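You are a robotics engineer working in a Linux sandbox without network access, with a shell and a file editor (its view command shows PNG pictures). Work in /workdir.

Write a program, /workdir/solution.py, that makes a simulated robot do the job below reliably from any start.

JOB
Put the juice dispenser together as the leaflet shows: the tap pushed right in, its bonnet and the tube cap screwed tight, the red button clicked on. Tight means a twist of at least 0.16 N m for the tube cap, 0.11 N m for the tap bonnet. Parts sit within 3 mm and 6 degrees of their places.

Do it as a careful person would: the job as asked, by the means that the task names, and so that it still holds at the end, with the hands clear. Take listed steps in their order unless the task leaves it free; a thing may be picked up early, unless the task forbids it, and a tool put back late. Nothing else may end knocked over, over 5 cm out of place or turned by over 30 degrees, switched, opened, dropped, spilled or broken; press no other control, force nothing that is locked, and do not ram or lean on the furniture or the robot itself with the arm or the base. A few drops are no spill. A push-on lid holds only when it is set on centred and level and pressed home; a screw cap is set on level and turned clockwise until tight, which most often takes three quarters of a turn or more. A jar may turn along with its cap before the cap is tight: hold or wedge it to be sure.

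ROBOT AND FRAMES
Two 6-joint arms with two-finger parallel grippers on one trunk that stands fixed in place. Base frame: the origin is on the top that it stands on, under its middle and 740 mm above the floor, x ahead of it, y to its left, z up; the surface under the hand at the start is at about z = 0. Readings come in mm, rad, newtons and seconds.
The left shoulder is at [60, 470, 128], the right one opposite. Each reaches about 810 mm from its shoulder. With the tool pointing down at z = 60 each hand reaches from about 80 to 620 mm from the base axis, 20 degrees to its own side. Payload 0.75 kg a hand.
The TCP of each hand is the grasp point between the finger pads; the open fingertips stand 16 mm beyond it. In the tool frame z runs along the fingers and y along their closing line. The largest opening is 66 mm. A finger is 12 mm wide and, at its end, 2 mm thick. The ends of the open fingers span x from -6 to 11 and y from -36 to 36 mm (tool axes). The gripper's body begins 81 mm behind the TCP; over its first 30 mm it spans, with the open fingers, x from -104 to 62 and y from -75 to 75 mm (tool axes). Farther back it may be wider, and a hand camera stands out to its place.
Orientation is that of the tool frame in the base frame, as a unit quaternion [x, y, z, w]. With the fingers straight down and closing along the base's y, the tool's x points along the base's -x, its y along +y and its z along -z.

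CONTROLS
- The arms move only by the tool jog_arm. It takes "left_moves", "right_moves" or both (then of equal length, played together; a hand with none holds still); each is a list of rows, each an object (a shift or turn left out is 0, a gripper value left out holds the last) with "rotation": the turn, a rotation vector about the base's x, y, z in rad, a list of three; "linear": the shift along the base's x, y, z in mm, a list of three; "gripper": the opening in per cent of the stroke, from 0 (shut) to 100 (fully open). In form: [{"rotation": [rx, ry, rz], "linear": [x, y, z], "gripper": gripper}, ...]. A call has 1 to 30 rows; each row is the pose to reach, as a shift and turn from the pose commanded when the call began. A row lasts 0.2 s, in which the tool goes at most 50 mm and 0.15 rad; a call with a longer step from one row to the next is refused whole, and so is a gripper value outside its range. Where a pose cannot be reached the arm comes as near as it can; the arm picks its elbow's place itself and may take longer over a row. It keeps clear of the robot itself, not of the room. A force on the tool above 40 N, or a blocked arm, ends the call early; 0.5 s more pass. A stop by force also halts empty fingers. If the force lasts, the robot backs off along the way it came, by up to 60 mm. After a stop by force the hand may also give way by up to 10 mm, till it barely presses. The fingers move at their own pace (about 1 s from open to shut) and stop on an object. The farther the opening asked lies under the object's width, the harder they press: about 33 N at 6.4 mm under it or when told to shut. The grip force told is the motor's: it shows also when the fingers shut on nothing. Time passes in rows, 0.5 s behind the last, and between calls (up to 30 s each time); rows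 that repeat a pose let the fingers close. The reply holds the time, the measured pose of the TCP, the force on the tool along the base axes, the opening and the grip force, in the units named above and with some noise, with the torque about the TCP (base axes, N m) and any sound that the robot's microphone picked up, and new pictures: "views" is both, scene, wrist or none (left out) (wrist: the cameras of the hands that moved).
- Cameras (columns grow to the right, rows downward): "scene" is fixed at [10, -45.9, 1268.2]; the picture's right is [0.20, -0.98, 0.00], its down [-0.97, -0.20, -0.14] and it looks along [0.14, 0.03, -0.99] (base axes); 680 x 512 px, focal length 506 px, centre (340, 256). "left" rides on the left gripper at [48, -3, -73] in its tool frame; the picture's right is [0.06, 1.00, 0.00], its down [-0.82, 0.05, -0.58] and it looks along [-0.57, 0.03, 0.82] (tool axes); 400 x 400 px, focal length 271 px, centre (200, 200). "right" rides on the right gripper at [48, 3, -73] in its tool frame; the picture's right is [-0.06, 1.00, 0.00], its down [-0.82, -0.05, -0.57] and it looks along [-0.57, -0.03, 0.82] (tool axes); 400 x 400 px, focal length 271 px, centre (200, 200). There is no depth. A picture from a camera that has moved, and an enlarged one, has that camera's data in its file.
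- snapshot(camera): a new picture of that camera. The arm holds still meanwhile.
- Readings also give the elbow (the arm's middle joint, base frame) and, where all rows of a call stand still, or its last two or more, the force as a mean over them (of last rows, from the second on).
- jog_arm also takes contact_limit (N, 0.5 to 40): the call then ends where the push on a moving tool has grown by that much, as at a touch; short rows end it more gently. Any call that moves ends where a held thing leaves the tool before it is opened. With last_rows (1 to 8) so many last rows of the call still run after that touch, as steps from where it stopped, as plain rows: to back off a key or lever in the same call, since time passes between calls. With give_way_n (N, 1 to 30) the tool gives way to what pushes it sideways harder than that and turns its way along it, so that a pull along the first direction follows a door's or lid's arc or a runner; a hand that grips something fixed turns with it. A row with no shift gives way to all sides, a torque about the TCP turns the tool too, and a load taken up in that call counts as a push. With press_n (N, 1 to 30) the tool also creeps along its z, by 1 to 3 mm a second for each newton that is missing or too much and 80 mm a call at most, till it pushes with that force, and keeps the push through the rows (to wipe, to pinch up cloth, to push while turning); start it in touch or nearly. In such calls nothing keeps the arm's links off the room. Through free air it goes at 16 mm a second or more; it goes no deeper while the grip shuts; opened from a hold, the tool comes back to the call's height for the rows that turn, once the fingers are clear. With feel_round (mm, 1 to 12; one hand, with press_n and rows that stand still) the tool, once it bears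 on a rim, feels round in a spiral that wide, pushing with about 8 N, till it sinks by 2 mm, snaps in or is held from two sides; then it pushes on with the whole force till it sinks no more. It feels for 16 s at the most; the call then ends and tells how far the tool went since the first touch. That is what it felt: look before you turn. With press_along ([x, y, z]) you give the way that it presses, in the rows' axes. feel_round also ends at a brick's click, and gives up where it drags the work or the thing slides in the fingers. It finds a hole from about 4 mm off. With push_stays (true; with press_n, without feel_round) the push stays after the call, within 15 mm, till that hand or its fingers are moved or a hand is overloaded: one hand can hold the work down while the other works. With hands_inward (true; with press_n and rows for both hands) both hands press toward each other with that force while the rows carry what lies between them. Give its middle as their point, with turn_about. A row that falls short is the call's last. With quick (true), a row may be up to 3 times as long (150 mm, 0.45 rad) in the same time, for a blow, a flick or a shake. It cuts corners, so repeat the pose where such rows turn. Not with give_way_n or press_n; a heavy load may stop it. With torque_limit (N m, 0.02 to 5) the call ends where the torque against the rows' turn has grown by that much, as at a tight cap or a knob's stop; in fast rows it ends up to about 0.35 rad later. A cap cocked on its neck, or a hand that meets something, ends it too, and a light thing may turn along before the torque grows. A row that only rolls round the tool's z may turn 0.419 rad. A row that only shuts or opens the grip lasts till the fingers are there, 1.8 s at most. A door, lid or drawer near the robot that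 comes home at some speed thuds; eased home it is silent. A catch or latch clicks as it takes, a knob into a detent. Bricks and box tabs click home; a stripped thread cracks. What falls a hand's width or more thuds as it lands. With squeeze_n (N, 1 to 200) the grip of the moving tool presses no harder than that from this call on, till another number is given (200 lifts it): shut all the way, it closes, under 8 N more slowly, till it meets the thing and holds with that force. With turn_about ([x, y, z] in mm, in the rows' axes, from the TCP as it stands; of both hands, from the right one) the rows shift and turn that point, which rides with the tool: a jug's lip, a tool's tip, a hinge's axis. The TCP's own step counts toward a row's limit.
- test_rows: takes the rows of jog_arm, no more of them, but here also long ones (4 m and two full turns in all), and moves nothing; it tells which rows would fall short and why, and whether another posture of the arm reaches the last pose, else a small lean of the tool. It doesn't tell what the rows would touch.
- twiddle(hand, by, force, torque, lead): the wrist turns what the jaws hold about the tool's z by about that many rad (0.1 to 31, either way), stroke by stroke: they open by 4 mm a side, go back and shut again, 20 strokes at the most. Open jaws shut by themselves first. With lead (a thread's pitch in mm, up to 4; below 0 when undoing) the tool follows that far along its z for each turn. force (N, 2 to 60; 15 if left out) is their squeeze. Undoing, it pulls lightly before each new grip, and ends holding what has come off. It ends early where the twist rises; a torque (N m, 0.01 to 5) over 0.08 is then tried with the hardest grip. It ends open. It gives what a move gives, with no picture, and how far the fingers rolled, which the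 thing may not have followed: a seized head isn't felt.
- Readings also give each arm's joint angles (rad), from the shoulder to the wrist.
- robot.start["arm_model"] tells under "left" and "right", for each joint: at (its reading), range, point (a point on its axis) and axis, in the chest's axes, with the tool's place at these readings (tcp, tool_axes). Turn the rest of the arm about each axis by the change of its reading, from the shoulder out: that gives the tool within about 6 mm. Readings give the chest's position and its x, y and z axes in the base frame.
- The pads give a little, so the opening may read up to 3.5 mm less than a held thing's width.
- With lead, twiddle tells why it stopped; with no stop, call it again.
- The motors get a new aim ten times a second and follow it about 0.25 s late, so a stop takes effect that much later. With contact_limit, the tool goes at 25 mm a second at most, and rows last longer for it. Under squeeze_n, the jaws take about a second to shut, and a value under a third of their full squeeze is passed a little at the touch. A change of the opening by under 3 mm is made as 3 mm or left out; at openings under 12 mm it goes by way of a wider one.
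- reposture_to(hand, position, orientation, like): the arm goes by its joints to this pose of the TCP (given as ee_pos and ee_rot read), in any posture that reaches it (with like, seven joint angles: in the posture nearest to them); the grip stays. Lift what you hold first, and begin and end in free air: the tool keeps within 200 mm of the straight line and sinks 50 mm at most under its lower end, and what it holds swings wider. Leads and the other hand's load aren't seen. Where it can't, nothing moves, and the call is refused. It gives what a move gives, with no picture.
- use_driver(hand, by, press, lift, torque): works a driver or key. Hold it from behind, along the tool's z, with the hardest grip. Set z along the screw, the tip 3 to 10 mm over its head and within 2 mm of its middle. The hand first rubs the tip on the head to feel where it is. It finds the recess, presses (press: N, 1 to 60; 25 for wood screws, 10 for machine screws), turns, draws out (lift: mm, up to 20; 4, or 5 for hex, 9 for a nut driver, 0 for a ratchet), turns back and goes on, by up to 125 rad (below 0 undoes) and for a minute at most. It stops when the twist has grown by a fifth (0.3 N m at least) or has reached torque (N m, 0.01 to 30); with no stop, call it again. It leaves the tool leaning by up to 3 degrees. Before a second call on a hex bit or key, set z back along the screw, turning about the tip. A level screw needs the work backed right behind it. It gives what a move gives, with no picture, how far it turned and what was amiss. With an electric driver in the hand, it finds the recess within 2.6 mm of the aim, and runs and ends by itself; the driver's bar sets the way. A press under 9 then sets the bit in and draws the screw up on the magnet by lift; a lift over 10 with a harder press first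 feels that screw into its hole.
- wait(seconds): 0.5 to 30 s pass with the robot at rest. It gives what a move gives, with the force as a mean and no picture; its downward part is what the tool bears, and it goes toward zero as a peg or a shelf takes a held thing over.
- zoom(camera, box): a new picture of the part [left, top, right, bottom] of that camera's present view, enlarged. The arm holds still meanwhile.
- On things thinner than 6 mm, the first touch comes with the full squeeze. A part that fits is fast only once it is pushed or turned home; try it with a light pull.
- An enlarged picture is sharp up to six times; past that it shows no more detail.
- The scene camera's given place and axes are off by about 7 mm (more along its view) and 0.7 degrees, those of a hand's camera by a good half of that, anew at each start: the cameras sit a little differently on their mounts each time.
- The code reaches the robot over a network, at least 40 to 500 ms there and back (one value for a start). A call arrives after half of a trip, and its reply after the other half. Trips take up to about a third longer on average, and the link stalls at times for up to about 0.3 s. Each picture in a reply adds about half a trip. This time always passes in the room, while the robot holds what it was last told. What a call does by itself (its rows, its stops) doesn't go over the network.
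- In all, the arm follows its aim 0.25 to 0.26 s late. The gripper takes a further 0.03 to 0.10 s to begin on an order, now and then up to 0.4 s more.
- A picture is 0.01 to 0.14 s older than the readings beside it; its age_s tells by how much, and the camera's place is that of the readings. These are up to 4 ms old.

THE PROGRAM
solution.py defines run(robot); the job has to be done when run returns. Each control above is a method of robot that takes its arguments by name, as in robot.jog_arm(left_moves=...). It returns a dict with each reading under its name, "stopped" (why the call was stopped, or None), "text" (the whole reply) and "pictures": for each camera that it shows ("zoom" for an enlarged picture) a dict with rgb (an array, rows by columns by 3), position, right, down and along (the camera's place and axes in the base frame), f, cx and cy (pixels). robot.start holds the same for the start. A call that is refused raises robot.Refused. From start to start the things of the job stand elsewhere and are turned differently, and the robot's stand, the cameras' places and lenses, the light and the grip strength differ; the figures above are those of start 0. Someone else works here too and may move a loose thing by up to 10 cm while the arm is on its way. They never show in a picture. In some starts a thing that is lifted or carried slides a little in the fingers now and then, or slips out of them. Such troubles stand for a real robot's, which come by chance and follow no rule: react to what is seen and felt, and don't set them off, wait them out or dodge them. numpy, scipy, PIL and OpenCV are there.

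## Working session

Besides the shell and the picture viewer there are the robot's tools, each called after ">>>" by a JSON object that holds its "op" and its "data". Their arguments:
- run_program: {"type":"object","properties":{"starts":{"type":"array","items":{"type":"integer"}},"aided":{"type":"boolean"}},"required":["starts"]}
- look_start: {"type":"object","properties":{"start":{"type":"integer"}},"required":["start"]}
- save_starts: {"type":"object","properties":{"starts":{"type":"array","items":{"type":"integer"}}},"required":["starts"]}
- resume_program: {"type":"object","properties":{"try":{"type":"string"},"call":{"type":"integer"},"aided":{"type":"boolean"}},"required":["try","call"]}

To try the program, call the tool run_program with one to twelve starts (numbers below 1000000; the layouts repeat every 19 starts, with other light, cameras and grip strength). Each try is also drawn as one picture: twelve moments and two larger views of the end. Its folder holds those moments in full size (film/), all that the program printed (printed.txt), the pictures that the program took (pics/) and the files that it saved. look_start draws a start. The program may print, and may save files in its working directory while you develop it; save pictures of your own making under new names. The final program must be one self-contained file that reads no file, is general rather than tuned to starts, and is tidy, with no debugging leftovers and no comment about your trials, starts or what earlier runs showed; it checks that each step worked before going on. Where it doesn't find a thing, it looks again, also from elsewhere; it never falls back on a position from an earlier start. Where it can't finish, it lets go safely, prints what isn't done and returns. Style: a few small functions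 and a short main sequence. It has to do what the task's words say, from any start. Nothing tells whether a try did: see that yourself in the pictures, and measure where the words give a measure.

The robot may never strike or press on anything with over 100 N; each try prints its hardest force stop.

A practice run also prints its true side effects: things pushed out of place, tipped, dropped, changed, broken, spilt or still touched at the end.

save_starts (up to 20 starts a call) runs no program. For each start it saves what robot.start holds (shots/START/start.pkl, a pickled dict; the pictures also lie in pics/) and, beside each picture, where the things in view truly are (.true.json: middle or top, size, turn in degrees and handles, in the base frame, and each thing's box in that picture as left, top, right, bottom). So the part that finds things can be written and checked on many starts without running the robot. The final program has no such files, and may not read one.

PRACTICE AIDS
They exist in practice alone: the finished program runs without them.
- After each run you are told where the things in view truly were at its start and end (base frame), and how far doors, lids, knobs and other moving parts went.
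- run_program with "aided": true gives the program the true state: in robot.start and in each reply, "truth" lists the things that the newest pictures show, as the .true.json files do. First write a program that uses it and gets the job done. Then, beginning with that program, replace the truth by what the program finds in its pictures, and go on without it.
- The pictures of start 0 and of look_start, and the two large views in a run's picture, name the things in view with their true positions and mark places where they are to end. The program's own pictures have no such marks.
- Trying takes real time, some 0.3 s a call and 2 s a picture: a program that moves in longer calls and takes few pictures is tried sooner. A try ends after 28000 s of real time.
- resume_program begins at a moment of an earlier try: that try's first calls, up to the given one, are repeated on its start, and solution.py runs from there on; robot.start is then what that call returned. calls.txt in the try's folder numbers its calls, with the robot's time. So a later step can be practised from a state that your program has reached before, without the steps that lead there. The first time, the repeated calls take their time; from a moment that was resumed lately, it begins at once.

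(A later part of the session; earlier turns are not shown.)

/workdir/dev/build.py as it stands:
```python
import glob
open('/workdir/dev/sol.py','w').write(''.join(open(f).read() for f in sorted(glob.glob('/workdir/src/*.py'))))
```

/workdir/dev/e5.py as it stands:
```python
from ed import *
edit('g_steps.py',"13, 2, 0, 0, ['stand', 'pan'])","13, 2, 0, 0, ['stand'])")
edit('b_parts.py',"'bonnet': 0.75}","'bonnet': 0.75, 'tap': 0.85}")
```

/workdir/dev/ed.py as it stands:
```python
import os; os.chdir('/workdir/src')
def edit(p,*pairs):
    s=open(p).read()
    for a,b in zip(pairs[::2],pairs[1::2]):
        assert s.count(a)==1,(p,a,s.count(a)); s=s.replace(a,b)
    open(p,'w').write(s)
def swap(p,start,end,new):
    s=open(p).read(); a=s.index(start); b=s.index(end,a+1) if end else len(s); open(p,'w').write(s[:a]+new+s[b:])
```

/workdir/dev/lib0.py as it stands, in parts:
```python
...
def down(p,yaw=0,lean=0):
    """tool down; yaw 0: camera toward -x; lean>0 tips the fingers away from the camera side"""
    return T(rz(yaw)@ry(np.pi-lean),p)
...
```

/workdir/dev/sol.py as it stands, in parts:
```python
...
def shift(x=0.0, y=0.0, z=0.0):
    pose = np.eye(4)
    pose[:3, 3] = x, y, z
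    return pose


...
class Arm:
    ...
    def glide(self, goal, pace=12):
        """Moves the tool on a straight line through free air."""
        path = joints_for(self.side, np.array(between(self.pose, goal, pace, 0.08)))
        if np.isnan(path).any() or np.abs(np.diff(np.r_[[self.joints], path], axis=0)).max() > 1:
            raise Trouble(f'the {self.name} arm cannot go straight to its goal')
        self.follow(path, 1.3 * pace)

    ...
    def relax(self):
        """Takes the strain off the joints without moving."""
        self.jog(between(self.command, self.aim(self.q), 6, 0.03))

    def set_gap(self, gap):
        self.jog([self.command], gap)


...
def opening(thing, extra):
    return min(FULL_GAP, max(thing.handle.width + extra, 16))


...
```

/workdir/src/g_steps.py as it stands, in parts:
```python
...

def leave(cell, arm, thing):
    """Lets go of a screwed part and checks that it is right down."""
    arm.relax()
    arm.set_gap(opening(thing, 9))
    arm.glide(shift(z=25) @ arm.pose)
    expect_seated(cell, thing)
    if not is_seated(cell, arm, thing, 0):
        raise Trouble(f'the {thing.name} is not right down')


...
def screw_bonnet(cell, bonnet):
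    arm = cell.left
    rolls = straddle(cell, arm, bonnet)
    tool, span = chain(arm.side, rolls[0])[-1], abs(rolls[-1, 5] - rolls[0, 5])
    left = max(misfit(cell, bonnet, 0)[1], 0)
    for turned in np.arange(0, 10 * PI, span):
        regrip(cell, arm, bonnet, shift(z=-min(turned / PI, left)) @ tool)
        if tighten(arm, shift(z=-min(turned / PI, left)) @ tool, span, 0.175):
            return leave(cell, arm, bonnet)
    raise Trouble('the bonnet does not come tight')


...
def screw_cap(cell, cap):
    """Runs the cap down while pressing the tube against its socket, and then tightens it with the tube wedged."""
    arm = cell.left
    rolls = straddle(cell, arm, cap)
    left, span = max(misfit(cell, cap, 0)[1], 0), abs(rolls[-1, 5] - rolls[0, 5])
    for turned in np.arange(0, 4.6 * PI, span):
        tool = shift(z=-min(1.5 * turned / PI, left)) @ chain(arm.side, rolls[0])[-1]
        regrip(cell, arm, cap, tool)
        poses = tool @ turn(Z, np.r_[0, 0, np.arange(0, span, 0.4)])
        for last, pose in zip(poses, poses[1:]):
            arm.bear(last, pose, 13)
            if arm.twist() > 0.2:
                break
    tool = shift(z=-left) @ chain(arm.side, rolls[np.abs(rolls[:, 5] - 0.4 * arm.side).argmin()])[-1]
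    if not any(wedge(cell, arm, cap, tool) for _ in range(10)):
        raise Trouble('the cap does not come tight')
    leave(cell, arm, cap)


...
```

```bash
cd /workdir/dev; cat > e1.py <<'EOF'
from ed import *
edit('g_steps.py','''def leave(cell, arm, thing):
    """Lets go of a screwed part and checks that it is right down."""
    arm.relax()
    arm.set_gap(opening(thing, 9))
    arm.glide(shift(z=25) @ arm.pose)
''','''def leave(cell, arm, thing, dip):
    """Lets go of a screwed part, with a dip that frees a finger caught in its flutes, and checks that it is right down."""
    tool = arm.pose
    arm.relax()
    arm.set_gap(opening(thing, 12))
    arm.glide(shift(z=-dip) @ tool, 6)
    arm.glide(shift(z=25) @ tool, 8)
''',"return leave(cell, arm, bonnet)","return leave(cell, arm, bonnet, 2)","    leave(cell, arm, cap)","    leave(cell, arm, cap, 10)")
EOF
python3 e1.py; cd /workdir/dev; python3 build.py; ./lg 080_start102 "=== STEP 1 " "=== STEP 2" | cut -c1-150 | head -42
```

```text
=== STEP 1 fit the drip grid #210 t487
> fit grid #210 t487
-> fetch grid #210 t487
--> pick left grid #210 t487
 fit 39 rest ok l grid score 0.58 n 378 sur 4.0 moved [24.3 0.1 -0.1 0. -0.1 0.1] vs truth [4.5 -1. -0.2 -0.2 -0.1 -179.8]
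 fit 40 rest ok l grid score 0.73 n 434 sur 1.6 moved [8.1 -0.2 -0.2 0. -0.3 0.1] vs truth [-3.6 -0.9 -0.4 -0.7 -0.1 -179.7]
 fit 41 held FAIL l grid score 0.24 n 503 sur 2.8 moved [-1. 0. -1.9 -0.2 6.6 0.3] vs truth [-9.3 -1.5 7.6 8.8 1.1 -178.7]
 [0.1, 0.24, 0.22, 0.26, 0.28, 0.27]
XXXX pick raised: the grid is not properly in the hand ['pick', 'check_hold']
> recover #219 t504
 fit 42 held ok l grid score 0.20 n 493 sur 4.1 moved [3.2 1.8 1.5 -0.3 -0.9 0.9] vs truth [-13.4 -3.3 10.1 -2.9 1.2 -178.3]
 [0.11, 0.2, 0.22, 0.25, 0.25, 0.25]
-> lay_by left #225 t518
--> put_down left #225 t518
 fit 43 held FAIL l grid score 0.20 n 503 sur 0.9 moved [-0.6 -0.1 -0.8 0. 2.5 -0.1] vs truth [-10.5 0.8 9. 3.6 -0.2 -178.3]
 [0.17, 0.2, 0.22, 0.25, 0.23, 0.28]
XXXX put_down raised: the grid is not properly in the hand ['put_down', 'check_hold']
> recover #227 t524
 fit 44 held FAIL l grid score 0.17 n 496 sur 0.0 moved [0. 0. 0. -0. -0. 0.] vs truth [-10.1 0.4 10.2 -0.4 -0.2 -178.2]
 [0.17, 0.2, 0.23, 0.2, 0.26, 0.27]
 fit 45 rest ok l stand score 0.76 n 507 sur 0.9 moved [0.3 0.1 -0.2 0.2 0.2 -0.1] vs truth [3.8 -1.1 0.5 0.5 0.4 0.2]
 fit 46 rest ok l stand score 0.69 n 529 sur 1.8 moved [-1.2 0.2 1.4 -0.4 0.1 0.1] vs truth [3. -1. 1.6 0.1 0.3 0.3]
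 fit 47 rest FAIL l grid score 0.39 n 517 sur 6.7 moved [-19.4 -5. -9.9 5. 9.1 -6.5] vs truth [2.6 9.9 24.7 14.3 -6.9 -177. ]
 fit 48 rest FAIL l grid score 0.16 n 567 sur 4.4 moved [-3.2 13.3 -6.3 2.2 1.2 -9.3] vs truth [-10.7 -10.6 28.4 -1.7 3.5 179.5]
 fit 49 rest ok l grid score 0.43 n 538 sur 4.9 moved [11.1 3.8 -9.8 -1.4 -6.4 -7.7] vs truth [-26.1 -3.4 25.1 -10.5 1.2 -178.6]
-> find grid #251 t599
--> search #262 t634
 search grid [154. 255.7 -0.2] yaw 156 err [-1. 3.7 -0.2]
=== STEP 1 fit the drip grid #262 t634
> fit grid #262 t634
-> fetch grid #262 t634
--> pick left grid #262 t634
 fit 50 rest ok l grid score 0.81 n 380 sur 0.4 moved [-0.5 -0.4 -0.2 -0. 0.1 -0.2] vs truth [-1.9 3.4 -0.3 -0.1 0. 179.9]
 fit 51 rest ok l grid score 0.79 n 456 sur 0.4 moved [-0.1 0.1 -0.3 -0. -0. -0.1] vs truth [-1.8 3.3 -0.6 -0.1 -0. 179.9]
 fit 52 held ok l grid score 0.73 n 510 sur 1.7 moved [0.8 1.1 -0. 0.1 -0.1 0. ] vs truth [-2.4 3.9 -0.4 -1.1 0.5 -179.3]
 [0.23, 0.73, 0.7, 0.44, 0.33, 0.28]
-> insert left #272 t652
 fit 53 held ok l grid score 0.73 n 507 sur 0.7 moved [0.1 0.5 -0.1 0. -0. -0.1] vs truth [4.2 -2.1 -1.7 0.6 2. 179.8]
 [0.64, 0.73, 0.7, 0.45, 0.29, 0.24]
 fit 54 rest ok l stand score 0.87 n 99 sur 1.0 moved [-0.2 -0.5 0. 0. -0.2 0.2] vs truth [3.5 -1.4 0.8 0.3 0.1 0.5]
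 fit 55 held ok l grid score 0.72 n 501 sur 0.7 moved [-0.1 -0.4 -0.2 -0.2 -0.1 -0. ] vs truth [4.1 -0.6 -1.1 -0.4 -0.9 -179.6]
 [0.65, 0.72, 0.7, 0.43, 0.31, 0.25]
```

```bash
cd /workdir/dev; grep -B6 "XXXX drag" ../runs/080_start103/log.txt | grep -v "^   \. " | cut -c1-170;  ./lg 080_start103 "is_seated right bonnet" "=== STEP 8" | cut -c1-150 | head -30; ./lg 080_start103 "is_seated right button" "recover" | cut -c1-150 | head -12;  ./lg 080_start108 "is_seated left grid" "recover" | cut -c1-150 | head -12
```

```text
  fit 27 rest ok l stand score 0.76 n 629 sur 0.5 moved [ 0.5 -2.1  0.3  0.  -0.1 -1.6] vs truth [-1.2  0.7  0.6  0.  -0.1  0.2]
> drag left stand #181 t394 real 427
  fit 28 rest FAIL l stand score 0.10 n 201 sur 2.1 moved [-8.5  8.3 -0.2 -0.  -0.   5.2] vs truth [51.2 82.2  0.4 -0.  -0.2  0.4]
XXXX drag raised: the stand is not where it was ['drag', 'spot']
> is_seated right bonnet #683 t1354
 fit 147 rest ok r tap score 0.62 n 140 sur 1.8 moved [-2.2 3.2 -0. 0.1 0.5 -1.3] vs truth [-0.1 5.8 1.5 0.3 0.4 0.2]
 fit 148 rest ok r bonnet score 0.72 n 98 sur 1.0 moved [-0.9 0.5 -0.8 -0.4 1.2 0. ] vs truth [0.7 0.4 -0.3 -2.9 -1.1 2. ]
 fit 149 rest ok r tap score 0.50 n 93 sur 3.5 moved [1. -3.2 2. -0.1 0.1 0.2] vs truth [0.9 2.3 3.5 0.1 0.5 0.4]
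 fit 150 rest ok r bonnet score 0.53 n 99 sur 0.9 moved [-0. 0.2 0.3 0.4 -0.8 0. ] vs truth [0.6 0.3 0.1 -2. -1.2 2. ]
 fit 151 rest ok r tap score 0.40 n 119 sur 0.9 moved [0.3 0.8 0.5 0.1 0. -0.1] vs truth [0.6 4.7 2.9 0.2 0.4 0.2]
 fit 152 rest ok r bonnet score 0.56 n 96 sur 0.8 moved [0.7 0.3 -0.6 -0. 0.2 0. ] vs truth [-0.1 0.6 -0.6 -2.2 -1.1 2. ]
 misfit [5.2 -2.4 2.1 2.1]
 TRUTH bonnet [133.0, 71.0, 180.0] yaw -101.0 tilt 2 [171.0, 188.0] in seat [-0.2 -1. 6.7 0. 0. -9. ]
< is_seated False
> recover #691 t1377
 fit 153 rest ok l stand score 0.69 n 459 sur 1.1 moved [-0.1 0.2 -0. -0.2 -0.3 0.1] vs truth [-0.8 -0.5 0.6 -0.1 -0.3 0.4]
 fit 154 rest ok l stand score 0.65 n 378 sur 1.1 moved [0.6 -0.1 0.2 0.2 -0. 0.2] vs truth [-0.4 -0.4 0.7 0.2 -0.2 0.6]
 fit 155 rest ok l bonnet score 0.69 n 100 sur 0.7 moved [-0.7 -1. -0.5 -1.9 0. -0. ] vs truth [1.4 1. -0.9 -3.2 -2.8 2. ]
 fit 156 rest ok l bonnet score 0.58 n 120 sur 1.3 moved [-0.2 0.4 1.8 0.3 0.1 -0. ] vs truth [1.3 0.6 0.9 -3.1 -2.5 2. ]
 fit 157 rest ok l bonnet score 0.61 n 106 sur 0.4 moved [0.3 -0.1 -0.2 -0. -0.1 0. ] vs truth [1.2 1.2 0.2 -3. -2.6 2. ]
=== STEP 7 set the bonnet on #715 t1450
> is_seated left bonnet #715 t1450
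 fit 158 rest ok l tap score 0.59 n 100 sur 1.2 moved [-2.5 -1.8 -0.2 0.6 -0.1 -0.7] vs truth [-1.3 1. 1.3 0.8 -0.3 0.2]
 fit 159 rest ok l bonnet score 0.68 n 105 sur 0.5 moved [-0.2 -0.4 0.1 -0. -0.8 0. ] vs truth [1.7 1.2 0.5 -2.4 -3. 2. ]
 fit 160 rest ok l tap score 0.75 n 162 sur 1.6 moved [0.2 -1.1 -0.8 0.4 0.1 -0. ] vs truth [-1. 0.2 0.6 1.2 -0.2 0.3]
 fit 161 rest ok l bonnet score 0.55 n 127 sur 1.4 moved [0.7 1. 0.6 0.5 -0.3 -0. ] vs truth [0.5 0.7 0.9 -1.9 -2.8 2. ]
 fit 162 rest ok l tap score 0.68 n 44 sur 0.8 moved [0.4 -0.5 -0.6 -0. 0. -0. ] vs truth [-0.7 0.2 0.2 1.1 -0.2 0.3]
 fit 163 rest ok l bonnet score 0.63 n 103 sur 0.3 moved [0.2 0.2 -0.1 0.1 -0.1 0. ] vs truth [0.8 0.9 0.5 -1.9 -2.8 2. ]
 misfit [0.4 0.8 3.1 3.1]
 TRUTH bonnet [133.0, 71.0, 180.0] yaw -101.0 tilt 2 [171.0, 188.0] in seat [-0.2 -1. 6.7 0. 0. -9. ]
< is_seated True
CHECKPOINT ck8 call 725
> is_seated right button #1024 t1926
 fit 191 rest ok r tap score 0.68 n 102 sur 0.8 moved [-0.4 0.5 -0.2 0.5 -0. -0.6] vs truth [0.8 4.3 1.3 0.7 -0.2 1.3]
 fit 192 rest ok r button score 0.78 n 113 sur 1.8 moved [-0.3 -2.4 0.3 1.1 -1.8 0. ] vs truth [-0.2 0.5 -1.7 -0.7 -0.9 2. ]
 fit 193 rest ok r tap score 0.45 n 61 sur 0.9 moved [-0.5 0.7 -0.7 0. 0.2 -0. ] vs truth [0.2 4.9 0.7 0.7 -0. 1.2]
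 fit 194 rest ok r button score 0.60 n 102 sur 0.6 moved [-0.3 -0.2 0.2 0.3 -0.1 -0. ] vs truth [0. 0.7 -1.6 -0.9 -0.8 2. ]
 fit 195 rest ok r tap score 0.43 n 138 sur 4.2 moved [-1. -3.8 -1. -0.4 -0.1 0.1] vs truth [-0.5 0.8 -0.1 0.3 -0.1 1.4]
 fit 196 rest ok r button score 0.66 n 119 sur 1.1 moved [-0.3 0.6 0.9 0.3 -0.3 -0. ] vs truth [0.6 0.6 -0.7 -1.1 -0.5 2. ]
 misfit [5.1 0.5 0.9 0.9]
 TRUTH button [131.0, 72.0, 196.0] yaw 95.0 tilt 2 [187.0, 204.0] in seat [-0.7 -2.1 1.7 -0. -0. -172. ]
< is_seated False
-> is_seated left grid #291 t596
 fit 56 rest ok l stand score 0.85 n 306 sur 0.9 moved [0.2 0.3 0.1 0.1 -0.2 -0.1] vs truth [-0.9 4.9 0.8 0.3 -0.1 -0. ]
 fit 57 rest ok l grid score 0.56 n 539 sur 4.4 moved [-7.3 -0.9 -5.5 -0.4 -0.6 0.1] vs truth [-4.8 -5.8 -2.8 -0.3 -0.9 -1. ]
 fit 58 rest ok l stand score 0.71 n 315 sur 0.9 moved [0.5 0.4 0.2 0.1 0.1 -0. ] vs truth [-1. 5. 1. 0.3 0.1 0.1]
 fit 59 rest ok l grid score 0.48 n 554 sur 4.6 moved [4.9 -1. -0.3 -0. 0.3 0.4] vs truth [0.9 -6.7 -2. -0.3 -0.7 -0.6]
 fit 60 rest ok l stand score 0.72 n 294 sur 1.1 moved [0.1 0.2 0.1 0.1 0.3 -0. ] vs truth [-1.1 4.8 0.9 0.4 0.3 0. ]
 fit 61 rest ok l grid score 0.64 n 607 sur 1.8 moved [0.5 0.9 -0.5 -0. 0.5 -0.2] vs truth [0.5 -5.2 -2. -0.3 -0.2 -0.9]
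 misfit [1.9 -3. 1. 1.1]
 TRUTH grid [322.0, 59.0, 21.0] yaw -90.0 tilt 0 [10.0, 31.0] in seat [0. 0. 0. -0. -0. -179.]
-< is_seated False
XXXX fit raised: the grid does not sit in its place ['fit']
```

```bash
cd /workdir; ls; ls dev src; wc -l src/*; cat dev/full.py; cat dev/build.py; cat dev/ed.py
```

```text
dev
pics
runs
shots
solution.py
src
src_old
start0
tool_a.py
tool_layouts.py
dev:
__pycache__
build.py
conv.py
dbg.py
dbg_old.py
dims.py
e1.py
e2.py
e3.py
e4.py
e5.py
ed.py
ex.py
fits.py
full.py
kin.py
lay.py
lg
lib0.py
m1.txt
m2.txt
meas.py
mock.py
old_solution_collect.py
plot.py
rect.py
rp.py
sc.py
scenes.py
self1.py
self2.py
self3.py
self4.py
self5.py
self6.py
selfBF.pkl
sheet.py
showlog.py
sm
sol.py
sol_old.py
t1.py
t10.py
t11.py
t12.py
t13.py
t14.py
t15.py
t16.py
t17.py
t18.py
t19.py
t2.pkl
t2.py
t20.py
t21.py
t22.py
t23.py
t24.py
t25.py
t26.py
t27.py
t3.pkl
t3.py
t4.py
t5.py
t6.py
t7.py
t8.py
t9.py
tune.py
vis0.py

src:
a_geometry.py
b_parts.py
c_vision.py
d_robot.py
e_looking.py
f_handling.py
g_steps.py
h_main.py
  259 src/a_geometry.py
  114 src/b_parts.py
  321 src/c_vision.py
  384 src/d_robot.py
  179 src/e_looking.py
  170 src/f_handling.py
  504 src/g_steps.py
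   86 src/h_main.py
 2017 total
import sys; sys.path.insert(0,'/workdir/dev')
from dbg import *
def run(robot):
    if int(robot.start['left_ee_pos'][0]*10)%2: drop_once('plunger')
    more_wedges(3)
    S.keep=True; drive(robot,patience=7)
import glob
open('/workdir/dev/sol.py','w').write(''.join(open(f).read() for f in sorted(glob.glob('/workdir/src/*.py'))))
import os; os.chdir('/workdir/src')
def edit(p,*pairs):
    s=open(p).read()
    for a,b in zip(pairs[::2],pairs[1::2]):
        assert s.count(a)==1,(p,a,s.count(a)); s=s.replace(a,b)
    open(p,'w').write(s)
def swap(p,start,end,new):
    s=open(p).read(); a=s.index(start); b=s.index(end,a+1) if end else len(s); open(p,'w').write(s[:a]+new+s[b:])
```

```bash
cd /workdir; cat src/g_steps.py
```

```text
# ---------------------------------------------------------------- fitting the parts

# Where a part ends in its parent, and how much it can shift there. The heights are counted from that place along the
# way out: where the hand looks, where the part meets the opening, how far it slides in freely, and where it is let go.
# Then the push that it gets, and the things that guide it there.
Seat = namedtuple('Seat', 'parent place play looks mouth free rest force marks')
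SWING = adjoint(shift(y=TAP_OUT)) @ spread(1.5, 0.5, 0.003, 0.05) @ adjoint(shift(y=TAP_OUT)).T
SNUG = spread(1, 1, 0.015, 0.01)
SEATS = {
    'pan': Seat('stand', shift(0, -122.1, 6), SNUG, (36, 18), 6, 1, 0, 0, ['stand']),
    'grid': Seat('pan', shift(z=4), SNUG, (43, 25), 13, 2, 0, 0, ['stand']),
    'block': Seat('stand', shift(z=112), SNUG, (53, 35), 23, 0, 0, 3, ['stand']),
    'tank': Seat('stand', shift(z=135), spread(1.2, 0.3, 0.002, 0.04), (36,), 12, 0, 0, 3, ['stand']),
    'tap': Seat('tank', shift(0, -TAP_OUT, SPIGOT_HEIGHT), SWING + SNUG, (50, 33), 21, 10, 0, 4, ['stand', 'tank']),
    'plunger': Seat('tap', shift(z=-6.3), spread(1, 0.7, 0.04, 0.01), (55, 42), 29.3, 0, 0, 2, ['tap']),
    'bonnet': Seat('tap', shift(z=11), SNUG, (58, 42), 20, 12.4, 6, 5, ['tap', 'plunger']),
    'button': Seat('tap', shift(z=32), SNUG, (37, 21), 12, 4, 0, 32, ['tap', 'plunger']),
    'tube': Seat('tank', shift(z=4), spread(1, 1.5, 0.02, 0.01), (132, 60, 28), 17, 0, 0, 3, ['stand', 'tank']),
    'cap': Seat('tube', shift(z=108), SNUG, (40, 24), 12, 6, 6, 4, ['tube']),
    'lid': Seat('tank', shift(z=112), SNUG, (45, 25), 8, 0, 0, 8, ['stand', 'tank']),
}
LEVEL = {'tank': 0.03, 'pan': 0.06, 'lid': 0.04}
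ON_TAP = ('plunger', 'bonnet', 'button')
DITHER = [0.9 * np.sqrt(k) * np.array([np.cos(2.4 * k), np.sin(2.4 * k)]) for k in range(9)]


def seat_of(cell, thing):
    """The pose in which the part belongs, and the way out of it."""
    seat = SEATS[thing.name]
    pose = cell.things[seat.parent].pose
    if thing.name != 'tap':
        return pose @ seat.place, pose[:3, Z]
    if thing.base:
        # A fitted tap shows better than the clear tank how that is turned.
        x, y, _ = apply(inv(pose), thing.pose[:3, 3])
        pose = pose @ turn(Z, np.arctan2(x, -y))
    return pose @ seat.place, -pose[:3, Y]


def nearest_turn(thing, pose):
    return min(pose @ thing.handle.turns, key=lambda turned: apart(turned, thing.pose)[1])


def expect_seated(cell, thing, doubt=0):
    pose = nearest_turn(thing, seat_of(cell, thing)[0])
    if thing.name == 'tank':
        pose = pose @ turn(Z, heading(inv(pose) @ thing.pose) / 2)
    cell.expect(thing, pose, SEATS[thing.name].play + spread(doubt, doubt, 0, 0))


def misfit(cell, thing, height):
    """How far a part is beside its seat and above the given height, and by what angles it is tilted and askew."""
    pose, out = seat_of(cell, thing)
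    offset, tilt = thing.pose[:3, 3] - pose[:3, 3], np.arccos(min(thing.pose[:3, Z] @ pose[:3, Z], 1))
    askew = tilt if thing.round else apart(thing.pose, nearest_turn(thing, pose))[1]
    return norm(np.cross(offset, out)), offset @ out - height, tilt, askew


def look_at_seat(cell, arm, thing, afresh):
    """Measures the things that guide a part, which may have shifted, and the part if it is held."""
    seat = SEATS[thing.name]
    view = cell.hand_view(arm, seat_of(cell, thing)[0][:3, 3] + 25 * UP, 2 if thing.name in ON_TAP else 1)
    if arm.held:
        check_hold(cell, view, arm)
    seen = []
    for mark in (cell.things[name] for name in seat.marks):
        if afresh and mark.name in SEATS:
            expect_seated(cell, mark, 1)
        seen.append(cell.sight(view, mark))
    return view if seen[0] or seen[-1] else None


def clear_look(cell, arm, tool):
    """The tool pose beside the given one from which the camera sees most of what is around the held part's seat."""
    (seat, out), target, lens = seat_of(cell, arm.held), cell.things[SEATS[arm.held.name].parent], arm.lens
    ways = np.outer(np.cos(circle(8)), seat[:3, X]) + np.outer(np.sin(circle(8)), np.cross(out, seat[:3, X]))
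    steps = np.concatenate([0 * ways[:1]] + [r * ways for r in (12, 24, 36, 52)])
    poses = np.array([shift(*step) @ tool for step in steps])
    cost, shown = effort(cell, arm, poses, [], arm.gap, load=arm.load), []
    for pose in poses:
        into = inv(pose @ cell.survey.mount(lens.stance))
        lens.blockers = [(other.model, into @ (pose @ arm.grip if other is arm.held else other.pose))
                         for other in cell.known(but=[target]) if other is arm.held or other.base]
        points = apply(target.pose, lens.project(target.model, into @ target.pose)[0])
        shown.append(np.sum(1 / (1 + (norm(points - seat[:3, 3], axis=1) / 50) ** 4)))
    return poses[np.argmin(0.2 * cost + norm(steps, axis=1) / 150 - np.array(shown) / max(*shown, 1))]


def tool_over(cell, arm, spin, height, aside=(0, 0)):
    """The tool pose that holds the part at this height over its seat; a part for the stem is kept in line with it."""
    thing = arm.held
    pose, out = seat_of(cell, thing)
    if 'plunger' in SEATS[thing.name].marks:
        stem = apply(inv(pose) @ cell.things['plunger'].pose, 50 * UP)
        pose = pose @ shift(*stem[:2] * np.clip((height - 8) / 6, thing.name == 'button', 1))
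    tool = shift(*height * out) @ pose @ spin @ inv(arm.grip)
    across = tool[:3, Y] - out * (tool[:3, Y] @ out)
    return shift(*aside[0] * np.cross(across, out) + aside[1] * across) @ tool


def enter(cell, arm, spin, aside):
    """Feels the held part into its opening, and pushes it home or centres it there; tells whether it went."""
    seat = SEATS[arm.held.name]
    out = seat_of(cell, arm.held)[1]
    arm.glide(tool_over(cell, arm, spin, seat.looks[-1]))
    arm.glide(tool_over(cell, arm, spin, seat.mouth + 8, aside), 5)
    arm.settle(tool_over(cell, arm, spin, seat.mouth + 3, aside), 0.45 + np.abs(out))
    drag = max(arm.force @ out, 2)
    for height in max(seat.mouth - 7.5, seat.free), seat.free:
        goal = tool_over(cell, arm, spin, height, aside)
        arm.slide(goal, -out)
        arm.push(goal, -out, drag + 4, -2.5, PLAY)
        if -arm.error(goal)[:3] @ out > 3.5:
            return False
    goal = tool_over(cell, arm, spin, seat.rest, aside)
    if seat.force:
        arm.push(goal, -out, min(seat.force + max(arm.force @ out, 0), 35), 6)
    else:
        arm.settle(tool_over(cell, arm, spin, 1), (0.7, 0.7, 1))
    return -arm.error(goal)[:3] @ out < 3 and (cell.snapped or arm.held.name != 'button')


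def measure(cell, arm, thing, covariance, doubt=0):
    """Measures a part and the things that guide it from several sides; tells whether it showed."""
    marks, pose = [cell.things[name] for name in SEATS[thing.name].marks if name != 'plunger'], thing.pose
    for mark in marks:
        if mark.name in SEATS:
            expect_seated(cell, mark, doubt)
        elif thing.name == 'tap':
            cell.expect(mark, mark.pose, on_table(mark.pose, 4, 0.03))
    cell.expect(thing, pose, covariance)
    return inspect(cell, arm, marks + [thing])


def line_up(cell, arm, spin, heights):
    """Measures how the held part stands to its seat from these heights; tells whether both showed."""
    thing, seen = arm.held, False
    if thing.name in WATCHED:
        arm.glide(tool_over(cell, arm, spin, heights[-1]), 8)
        seen = measure(cell, arm.other, thing, spread(4, 4, 0.03, 0.04), 3)
        if seen:
            arm.grip = inv(arm.pose) @ thing.pose
        return seen
    for k, height in enumerate(heights):
        arm.glide(tool_over(cell, arm, spin, height), 8)
        arm.glide(clear_look(cell, arm, tool_over(cell, arm, spin, height)))
        seen |= bool(look_at_seat(cell, arm, thing, k == 0))
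    return seen


def insert(cell, arm, spin):
    """Brings the held part to its seat by sight, trying a little to each side if it does not go in."""
    thing = arm.held
    seat = SEATS[thing.name]
    cell.travel(arm, tool_over(cell, arm, spin, seat.looks[0]))
    arm.way_out = seat_of(cell, thing)[1]
    if thing.name == 'tap':
        check_hold(cell, cell.hand_view(arm), arm)
    for attempt, aside in enumerate(DITHER):
        if not line_up(cell, arm, spin, seat.looks[-1:] if attempt else seat.looks):
            raise Trouble(f'the {thing.name} does not show at its place')
        if enter(cell, arm, spin, aside):
            return
        arm.relax()
    arm.glide(tool_over(cell, arm, spin, seat.looks[0]), 8)
    raise Trouble(f'the {thing.name} does not go in')


def is_seated(cell, arm, thing, height):
    """Looks whether the part sits at this height over its seat."""
    seat = SEATS[thing.name]
    seen, thing.base = measure(cell, arm, thing, seat.play + spread(1.5, 1.7, 0.025, 0.02)), cell.things[seat.parent]
    seated = seen and (np.abs(misfit(cell, thing, height)) < (4.5, 2.5, LEVEL.get(thing.name, 0.1), 0.1)).all()
    if not (seen if thing.name == 'tap' else seated):
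        thing.base = None
    return seated


def brace(cell, arm, busy):
    """Holds the tank down at the back of its rim, with shut fingers, clear of the other arm's postures."""
    slants = np.radians(np.arange(-50, 51, 10))
    poses = cell.things['tank'].pose @ np.array(
        [turn(Z, side) @ shift(0, 63.5, 120) @ turn(Z, slant) @ turn(X, PI / 2 + 0.36) @ turn(Z, roll) @ shift(x, 0, 8)
         for side in np.radians([45, -45, 55, -55]) for roll, x in ((PI / 2, 11.3), (-PI / 2, -15.7)) for slant in slants])
    cost = effort(cell, arm, shift(z=14) @ poses, [25 * UP], 0) + 0.5 * np.tile(np.abs(slants), 8)
    ok = np.isfinite(cost)
    room = np.min([arm.room_beside(joints_for(arm.side, poses[ok]), q) for q in busy], axis=0, initial=np.inf)
    cost[ok] += np.where(room > 0, 0.05 * np.maximum(40 - room, 0), np.inf)
    if np.isinf(cost.min()):
        raise Trouble(f'the {arm.name} arm cannot hold the tank down')
    pose = poses[cost.argmin()]
    cell.travel(arm, shift(z=35) @ pose, 0)
    arm.glide(shift(z=14) @ pose)
    arm.settle(shift(z=12) @ pose, (2, 2, 2))
    arm.glide(shift(z=6) @ pose, 3)
    arm.push(pose, -UP, max(arm.force[Z], 0) + 18, 12)


def withdraw(cell, arm):
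    """Lifts the hand off whatever it touches and parks the arm."""
    if np.abs(arm.joints - REST).max() > 0.1:
        arm.relax()
        clear = shift(*30 * arm.way_out) @ arm.pose
        if cell.clearance(arm, arm.joints, load=arm.load) < 8 and slack(joints_for(arm.side, clear)) > -0.1:
            arm.glide(clear)
        cell.travel(arm, REST)


def approach(cell, thing):
    """The pose in which a part belongs, and the offsets from it that it comes by."""
    (goal, out), looks = seat_of(cell, thing), SEATS[thing.name].looks
    return goal, np.outer([looks[-1], looks[0]], out)


def fit(cell, thing):
    """Fetches a part, sets it in its place and checks it."""
    seat = SEATS[thing.name]
    if misfit(cell, thing, 0)[0] < 5 and is_seated(cell, nearest_arm(cell, thing), thing, seat.rest):
        return
    _, arm, _, spin = fetch(cell, thing, *approach(cell, thing), [cell.right] if thing.name in ON_TAP else cell.arms)
    if thing.name in ON_TAP:
        tools = [tool_over(cell, arm, spin, height) for height in (0, *seat.looks)]
        brace(cell, arm.other, joints_for(arm.side, np.array(tools)))
    insert(cell, arm, spin)
    if thing.name == 'tap':
        arm.way_out = -arm.pose[:3, Z]
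    release(cell, arm, 31, tool_over(cell, arm, spin, 0) if thing.name == 'tap' else None)
    withdraw(cell, arm.other)
    if not is_seated(cell, arm, thing, seat.rest):
        raise Trouble(f'the {thing.name} does not sit in its place')


# ---------------------------------------------------------------- bringing the stand within reach

# Where the left hand reaches tap and tube from straight above, with the stand's front toward the robot or away from it.
WORKPLACES = shift(252, 61) @ turn(Z, -PI / 2), shift(195, 60) @ turn(Z, PI / 2)
RING_PINCHES = np.concatenate([turn(Z, side) @ shift(y=69) @ half @ from_above(143, TILTS[:7])
                               for side in np.radians(np.arange(-150, 151, 15)) for half in turns(2)])
# The point of the stand about which its friction on the table acts, and how far that friction is spread.
FOOT_CENTRE, FOOT_RADIUS = np.array([0, -30, 0]), 90


def workplace(cell):
    return min(WORKPLACES, key=lambda pose: apart(pose, cell.things['stand'].pose)[1])


def clear_the_way(cell, stand):
    """Moves loose parts out of the path along which the stand is to be drawn."""
    path = [(stand.model[:1], pose) for pose in between(stand.pose, workplace(cell), 30, 0.1)]
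    for thing in cell.known():
        if thing.handle and not thing.base:
            points = apply(thing.pose, SURFACE[thing.name]) * (1, 1, 0)
            if min(distance(model, pose, points).min() for model, pose in path) < 25:
                move_aside(cell, thing, path)


def drag(cell, arm, stand, goal):
    """Draws the stand by its ring toward the goal, pinching where it will turn as it should."""
    pinches = stand.pose @ RING_PINCHES
    moves = (goal @ RING_PINCHES - pinches)[:, :3, 3] * (1, 1, 0)
    levers = (pinches[:, :3, 3] - apply(stand.pose, FOOT_CENTRE)) * (1, 1, 0)
    yaws = np.cross(levers, moves)[:, Z] / (FOOT_RADIUS ** 2 + (levers ** 2).sum(1))
    cost = 10 * np.abs(yaws - to_vector(goal @ inv(stand.pose))[5]) + np.arccos(-pinches[:, Z, Z].clip(-1, 1))
    cost += effort(cell, arm, pinches, [40 * UP], 26, [stand])
    cost += effort(cell, arm, goal @ RING_PINCHES, [40 * UP], 26, [stand])
    if np.isinf(cost.min()):
        raise Trouble('the stand is out of reach')
    pinch, move, yaw = RING_PINCHES[cost.argmin()], moves[cost.argmin()], yaws[cost.argmin()]
    cell.travel(arm, shift(z=40) @ stand.pose @ pinch, 26)
    spot(cell, arm, stand)
    arm.glide(shift(z=5) @ stand.pose @ pinch)
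    arm.settle(stand.pose @ pinch, (1.5, 1.5, 1))
    start = arm.pose
    arm.set_gap(0)
    for share in np.linspace(0, 1, int(norm(move) / 20) + 2)[1:]:
        arm.push(nudged(start, share * np.r_[move, 0, 0, yaw]), move / norm(move), 33, 0)
    arm.relax()
    drawn = arm.pose @ inv(start) @ stand.pose
    cell.put(stand, shift(*drawn[:2, 3], stand.pose[Z, 3]) @ turn(Z, heading(drawn)))
    arm.set_gap(26)
    arm.glide(shift(z=45) @ arm.pose)
    next(views_of(cell, arm, apply(stand.pose, np.array([0, -30, 80])), (260, 340), 1), None)
    spot(cell, arm, stand, 0.2)


def bring_near(cell, stand):
    """Draws the stand, a short way at a time, to where the screw caps can be turned."""
    clear_the_way(cell, stand)
    for _ in range(12):
        goal = workplace(cell)
        length, angle = apart(stand.pose, goal)
        if length < 10 and angle < 0.15:
            return withdraw(cell, cell.left)
        drag(cell, cell.left, stand, between(stand.pose, goal, 80, 0.4)[0])
    raise Trouble('the stand does not come within reach')


def fit_in_stand(cell, thing):
    """Fits a part where the stand is, if an arm can; else draws the stand near and takes the tank out of the way."""
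    stand, tank = cell.things['stand'], cell.things['tank']
    if misfit(cell, thing, 0)[0] > 30 and best_carry(cell, thing, thing.pose, *approach(cell, thing)).cost > 5:
        bring_near(cell, stand)
        goal, offsets = approach(cell, thing)
        if apart(tank.pose, goal)[0] < 230 and np.isinf(best_carry(cell, thing, thing.pose, goal, offsets).cost):
            move_aside(cell, tank, [([Tube(130, 0, 10)], goal)])
    fit(cell, thing)


# ---------------------------------------------------------------- screwing

def free_rolls(cell, arm, foot, gap):
    """The longest run of postures, in clockwise order, in which the upright hand can be around a cap with its foot there."""
    q = np.tile(joints_for(arm.side, shift(*foot) @ from_above(9, [0], 0)[0]), (113, 1))
    q[:, 5] = -arm.side * np.linspace(-2.8, 2.8, len(q))
    near = [other for other in cell.known() if norm(other.pose[:2, 3] - foot[:2]) < 10 and other.name != 'tank']
    free = (slack(q) > -0.1) & (cell.clearance(arm, q, gap, near) > 3.5)
    runs = np.split(np.arange(len(q)), np.flatnonzero(np.diff(free)) + 1)
    run = max(runs, key=lambda run: free[run].sum() - 0.02 * abs(run.mean() - len(q) / 2))
    if free[run].sum() < 8:
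        raise Trouble('there is no room to turn the hand')
    return q[run]


def straddle(cell, arm, thing):
    """Brings the open, upright fingers around a fitted part; returns the postures through which they can turn it."""
    rolls = free_rolls(cell, arm, thing.pose[:3, 3], opening(thing, 9))
    for offset in (0, 18 * arm.side, 36), (0, 0, 22):
        cell.travel(arm, shift(*offset) @ chain(arm.side, rolls[len(rolls) // 2])[-1], opening(thing, 12))
        view = look_at_seat(cell, arm, thing, True) or cell.hand_view(arm)
        cell.expect(thing, thing.pose, spread(2, 2, 0.02, 0.01))
        if not cell.sight(view, thing):
            raise Trouble(f'the {thing.name} does not show')
        rolls = free_rolls(cell, arm, thing.pose[:3, 3], opening(thing, 9))
    tool = chain(arm.side, rolls[len(rolls) // 2])[-1]
    arm.settle(shift(z=20) @ tool, (1, 1, 3))
    arm.glide(shift(z=3) @ tool, 5)
    return rolls


def regrip(cell, arm, thing, tool):
    """Opens the fingers around the thing, takes them to the tool pose and shuts them."""
    arm.relax()
    arm.set_gap(opening(thing, 9))
    arm.follow([joints_for(arm.side, tool)])
    arm.settle(tool, (0.8, 0.8, 1))
    arm.set_gap(0)
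    if abs(arm.gap + 1.5 - thing.handle.width) > 4:
        raise Trouble(f'the fingers miss the {thing.name}')


def leave(cell, arm, thing, dip):
    """Lets go of a screwed part, with a dip that frees a finger caught in its flutes, and checks that it is right down."""
    tool = arm.pose
    arm.relax()
    arm.set_gap(opening(thing, 12))
    arm.glide(shift(z=-dip) @ tool, 6)
    arm.glide(shift(z=25) @ tool, 8)
    expect_seated(cell, thing)
    if not is_seated(cell, arm, thing, 0):
        raise Trouble(f'the {thing.name} is not right down')


def tighten(arm, tool, span, torque, force=None):
    """Turns the gripped part clockwise from the tool pose by up to the span; tells whether it took the torque."""
    turned, twists = 0.0, [0, 0]
    while turned < span - 0.02:
        step = min(0.07 if twists[-1] > 0.08 or force else 0.22, span - turned)
        arm.bear(tool @ turn(Z, turned), tool @ turn(Z, turned + step), force)
        turned += step
        twists.append(arm.twist())
        if np.mean(twists[-3:]) > torque or twists[-1] > torque + 0.08:
            return True
    return False


def screw_bonnet(cell, bonnet):
    arm = cell.left
    rolls = straddle(cell, arm, bonnet)
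    tool, span = chain(arm.side, rolls[0])[-1], abs(rolls[-1, 5] - rolls[0, 5])
    left = max(misfit(cell, bonnet, 0)[1], 0)
    for turned in np.arange(0, 10 * PI, span):
        regrip(cell, arm, bonnet, shift(z=-min(turned / PI, left)) @ tool)
        if tighten(arm, shift(z=-min(turned / PI, left)) @ tool, span, 0.175):
            return leave(cell, arm, bonnet, 2)
    raise Trouble('the bonnet does not come tight')


def wedge(cell, arm, cap, tool):
    """Leans the tube till its foot jams in the socket and turns the cap on; tells whether it came tight."""
    foot = cell.things['tube'].pose[:3, 3]
    inward = SHOULDER[arm.side] - foot
    pivot = shift(*foot) @ turn(Z, np.arctan2(inward[Y], inward[X])) @ shift(x=20)
    leans = pivot @ turn(Y, np.radians([0, 0, 0, 0, 3, 6, 8, 10, 11, 12, 13])) @ inv(pivot) @ tool
    regrip(cell, arm, cap, tool)
    for last, pose in zip(leans, leans[1:]):
        arm.bear(last, pose, 12)
    tight = tighten(arm, leans[-1], 1.1, 0.235, 12)
    arm.relax()
    leans = leans[:2:-1] @ turn(Z, to_vector(inv(leans[-1]) @ arm.pose)[5])
    for last, pose in zip(leans, leans[1:]):
        arm.bear(last, pose, 8)
    return tight


def right_tube(cell, tube):
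    """Looks whether the fitted tube has tipped against the tank's rim, and stands it up again if so."""
    arm, cap, foot = cell.left, cell.things['cap'], seat_of(cell, tube)[0]
    top = cap if norm(cap.pose[:2, 3] - foot[:2, 3]) < 50 else tube
    uprights = foot @ turns(24) @ (SEATS['cap'].place if top is cap else np.eye(4))
    leans = foot @ turns(24) @ shift(x=17) @ turn(Y, 0.35 if top is cap else 0.39) @ shift(x=-20) @ inv(foot) @ uprights[0]
    for view in views_of(cell, arm, apply(foot, 120 * UP), (190, 230), 1):
        guesses = [cell.survey.preview(view.stance, pose) for pose in (*leans, uprights[0])]
        k = np.argmax([cell.match(view, top, guess, doubt + spread(3, 2, 0.03, 0.01)).score for guess, doubt in guesses])
        if k < len(leans):
            tube.pose, top.pose, top.handle = leans[k] @ inv(uprights[0]) @ foot, leans[k], HANDLES[top.name]
            grasps = np.concatenate([half @ top.handle.grasps for half in turns(2)])
            cost = sum(effort(cell, arm, pose @ grasps, LIFT, opening(top, 10), [tube, top]) + (pose @ grasps)[:, Z, Z]
                       for pose in (leans[k], uprights[k]))
            seize(cell, arm, top, grasps[cost.argmin()])
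            arm.glide(shift(z=2) @ uprights[k] @ inv(arm.grip), 5)
            arm.push(uprights[k] @ inv(arm.grip), -UP, 8, 6)
            release(cell, arm, 31)
            tube.pose, top.pose, tube.base = foot, uprights[0], cell.things['tank']


def screw_cap(cell, cap):
    """Runs the cap down while pressing the tube against its socket, and then tightens it with the tube wedged."""
    arm = cell.left
    rolls = straddle(cell, arm, cap)
    left, span = max(misfit(cell, cap, 0)[1], 0), abs(rolls[-1, 5] - rolls[0, 5])
    for turned in np.arange(0, 4.6 * PI, span):
        tool = shift(z=-min(1.5 * turned / PI, left)) @ chain(arm.side, rolls[0])[-1]
        regrip(cell, arm, cap, tool)
        poses = tool @ turn(Z, np.r_[0, 0, np.arange(0, span, 0.4)])
        for last, pose in zip(poses, poses[1:]):
            arm.bear(last, pose, 13)
            if arm.twist() > 0.2:
                break
    tool = shift(z=-left) @ chain(arm.side, rolls[np.abs(rolls[:, 5] - 0.4 * arm.side).argmin()])[-1]
    if not any(wedge(cell, arm, cap, tool) for _ in range(10)):
        raise Trouble('the cap does not come tight')
    leave(cell, arm, cap, 10)


# ---------------------------------------------------------------- the tap

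def push_home(cell, tap):
    """Takes the fitted tap from above, pushes it right in and swings the tank to the middle of its notch."""
    arm, stand = cell.left, cell.things['stand']

    def tool():
        rolls = free_rolls(cell, arm, apply(tap.pose, 11 * UP), 46)
        return chain(arm.side, rolls[len(rolls) // 2])[-1]

    cell.travel(arm, shift(z=50) @ tool(), 46)
    cell.sight(cell.hand_view(arm, tap.pose[:3, 3], 2), tap)
    arm.settle(shift(z=40) @ tool(), (1.5, 1.5, 6))
    arm.glide(shift(z=4) @ tool(), 6)
    arm.settle(tool(), (1, 1, 1.5))
    arm.set_gap(0)
    out = seat_of(cell, tap)[1]
    arm.push(arm.pose, -out, max(arm.force @ out, 3) + 8, 20)
    arm.relax()
    cell.put(tap, seat_of(cell, tap)[0])
    aside = apply(inv(stand.pose), tap.pose[:3, 3])[X]
    start, goal = arm.pose, shift(*-aside * stand.pose[:3, X]) @ tool()
    goal[:3, :3] = (start @ turn(Z, aside / TAP_OUT))[:3, :3]
    arm.settle(goal, (1, 1, 3))
    arm.relax()
    arm.set_gap(46)
    arm.glide(shift(z=45) @ arm.pose)
    cell.put(tap.base, stand.pose @ SEATS['tank'].place)
    cell.put(tap, tap.base.pose @ SEATS['tap'].place)


def fit_tap(cell, tap):
    """Fits the tap; one that already sticks in its spigot only needs pushing home."""
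    if not tap.base:
        return fit(cell, tap)
    square_up(cell, tap)


def square_up(cell, tap):
    """Works the tap till it is seen to be right in and in the middle of the stand's front."""
    for _ in range(3):
        seated = is_seated(cell, cell.left, tap, 0)
        if not tap.base:
            raise Trouble('the tap does not show in its spigot')
        aside = apply(inv(cell.things['stand'].pose), tap.pose[:3, 3])[X]
        if seated and abs(aside) < 2.2 and misfit(cell, tap, 0)[1] < 1.8:
            return
        push_home(cell, tap)
    raise Trouble('the tap does not stay right in and straight')


def check_tap(cell, tap):
    """Squares up the finished tap, which the screwing may have drawn out or swung aside."""
    tap.model = WHOLE_TAP
    for name in ON_TAP:
        cell.things[name].pose = cell.things[name].base = None
    cell.put(tap, cell.things['stand'].pose @ SEATS['tank'].place @ SEATS['tap'].place)
    square_up(cell, tap)
```

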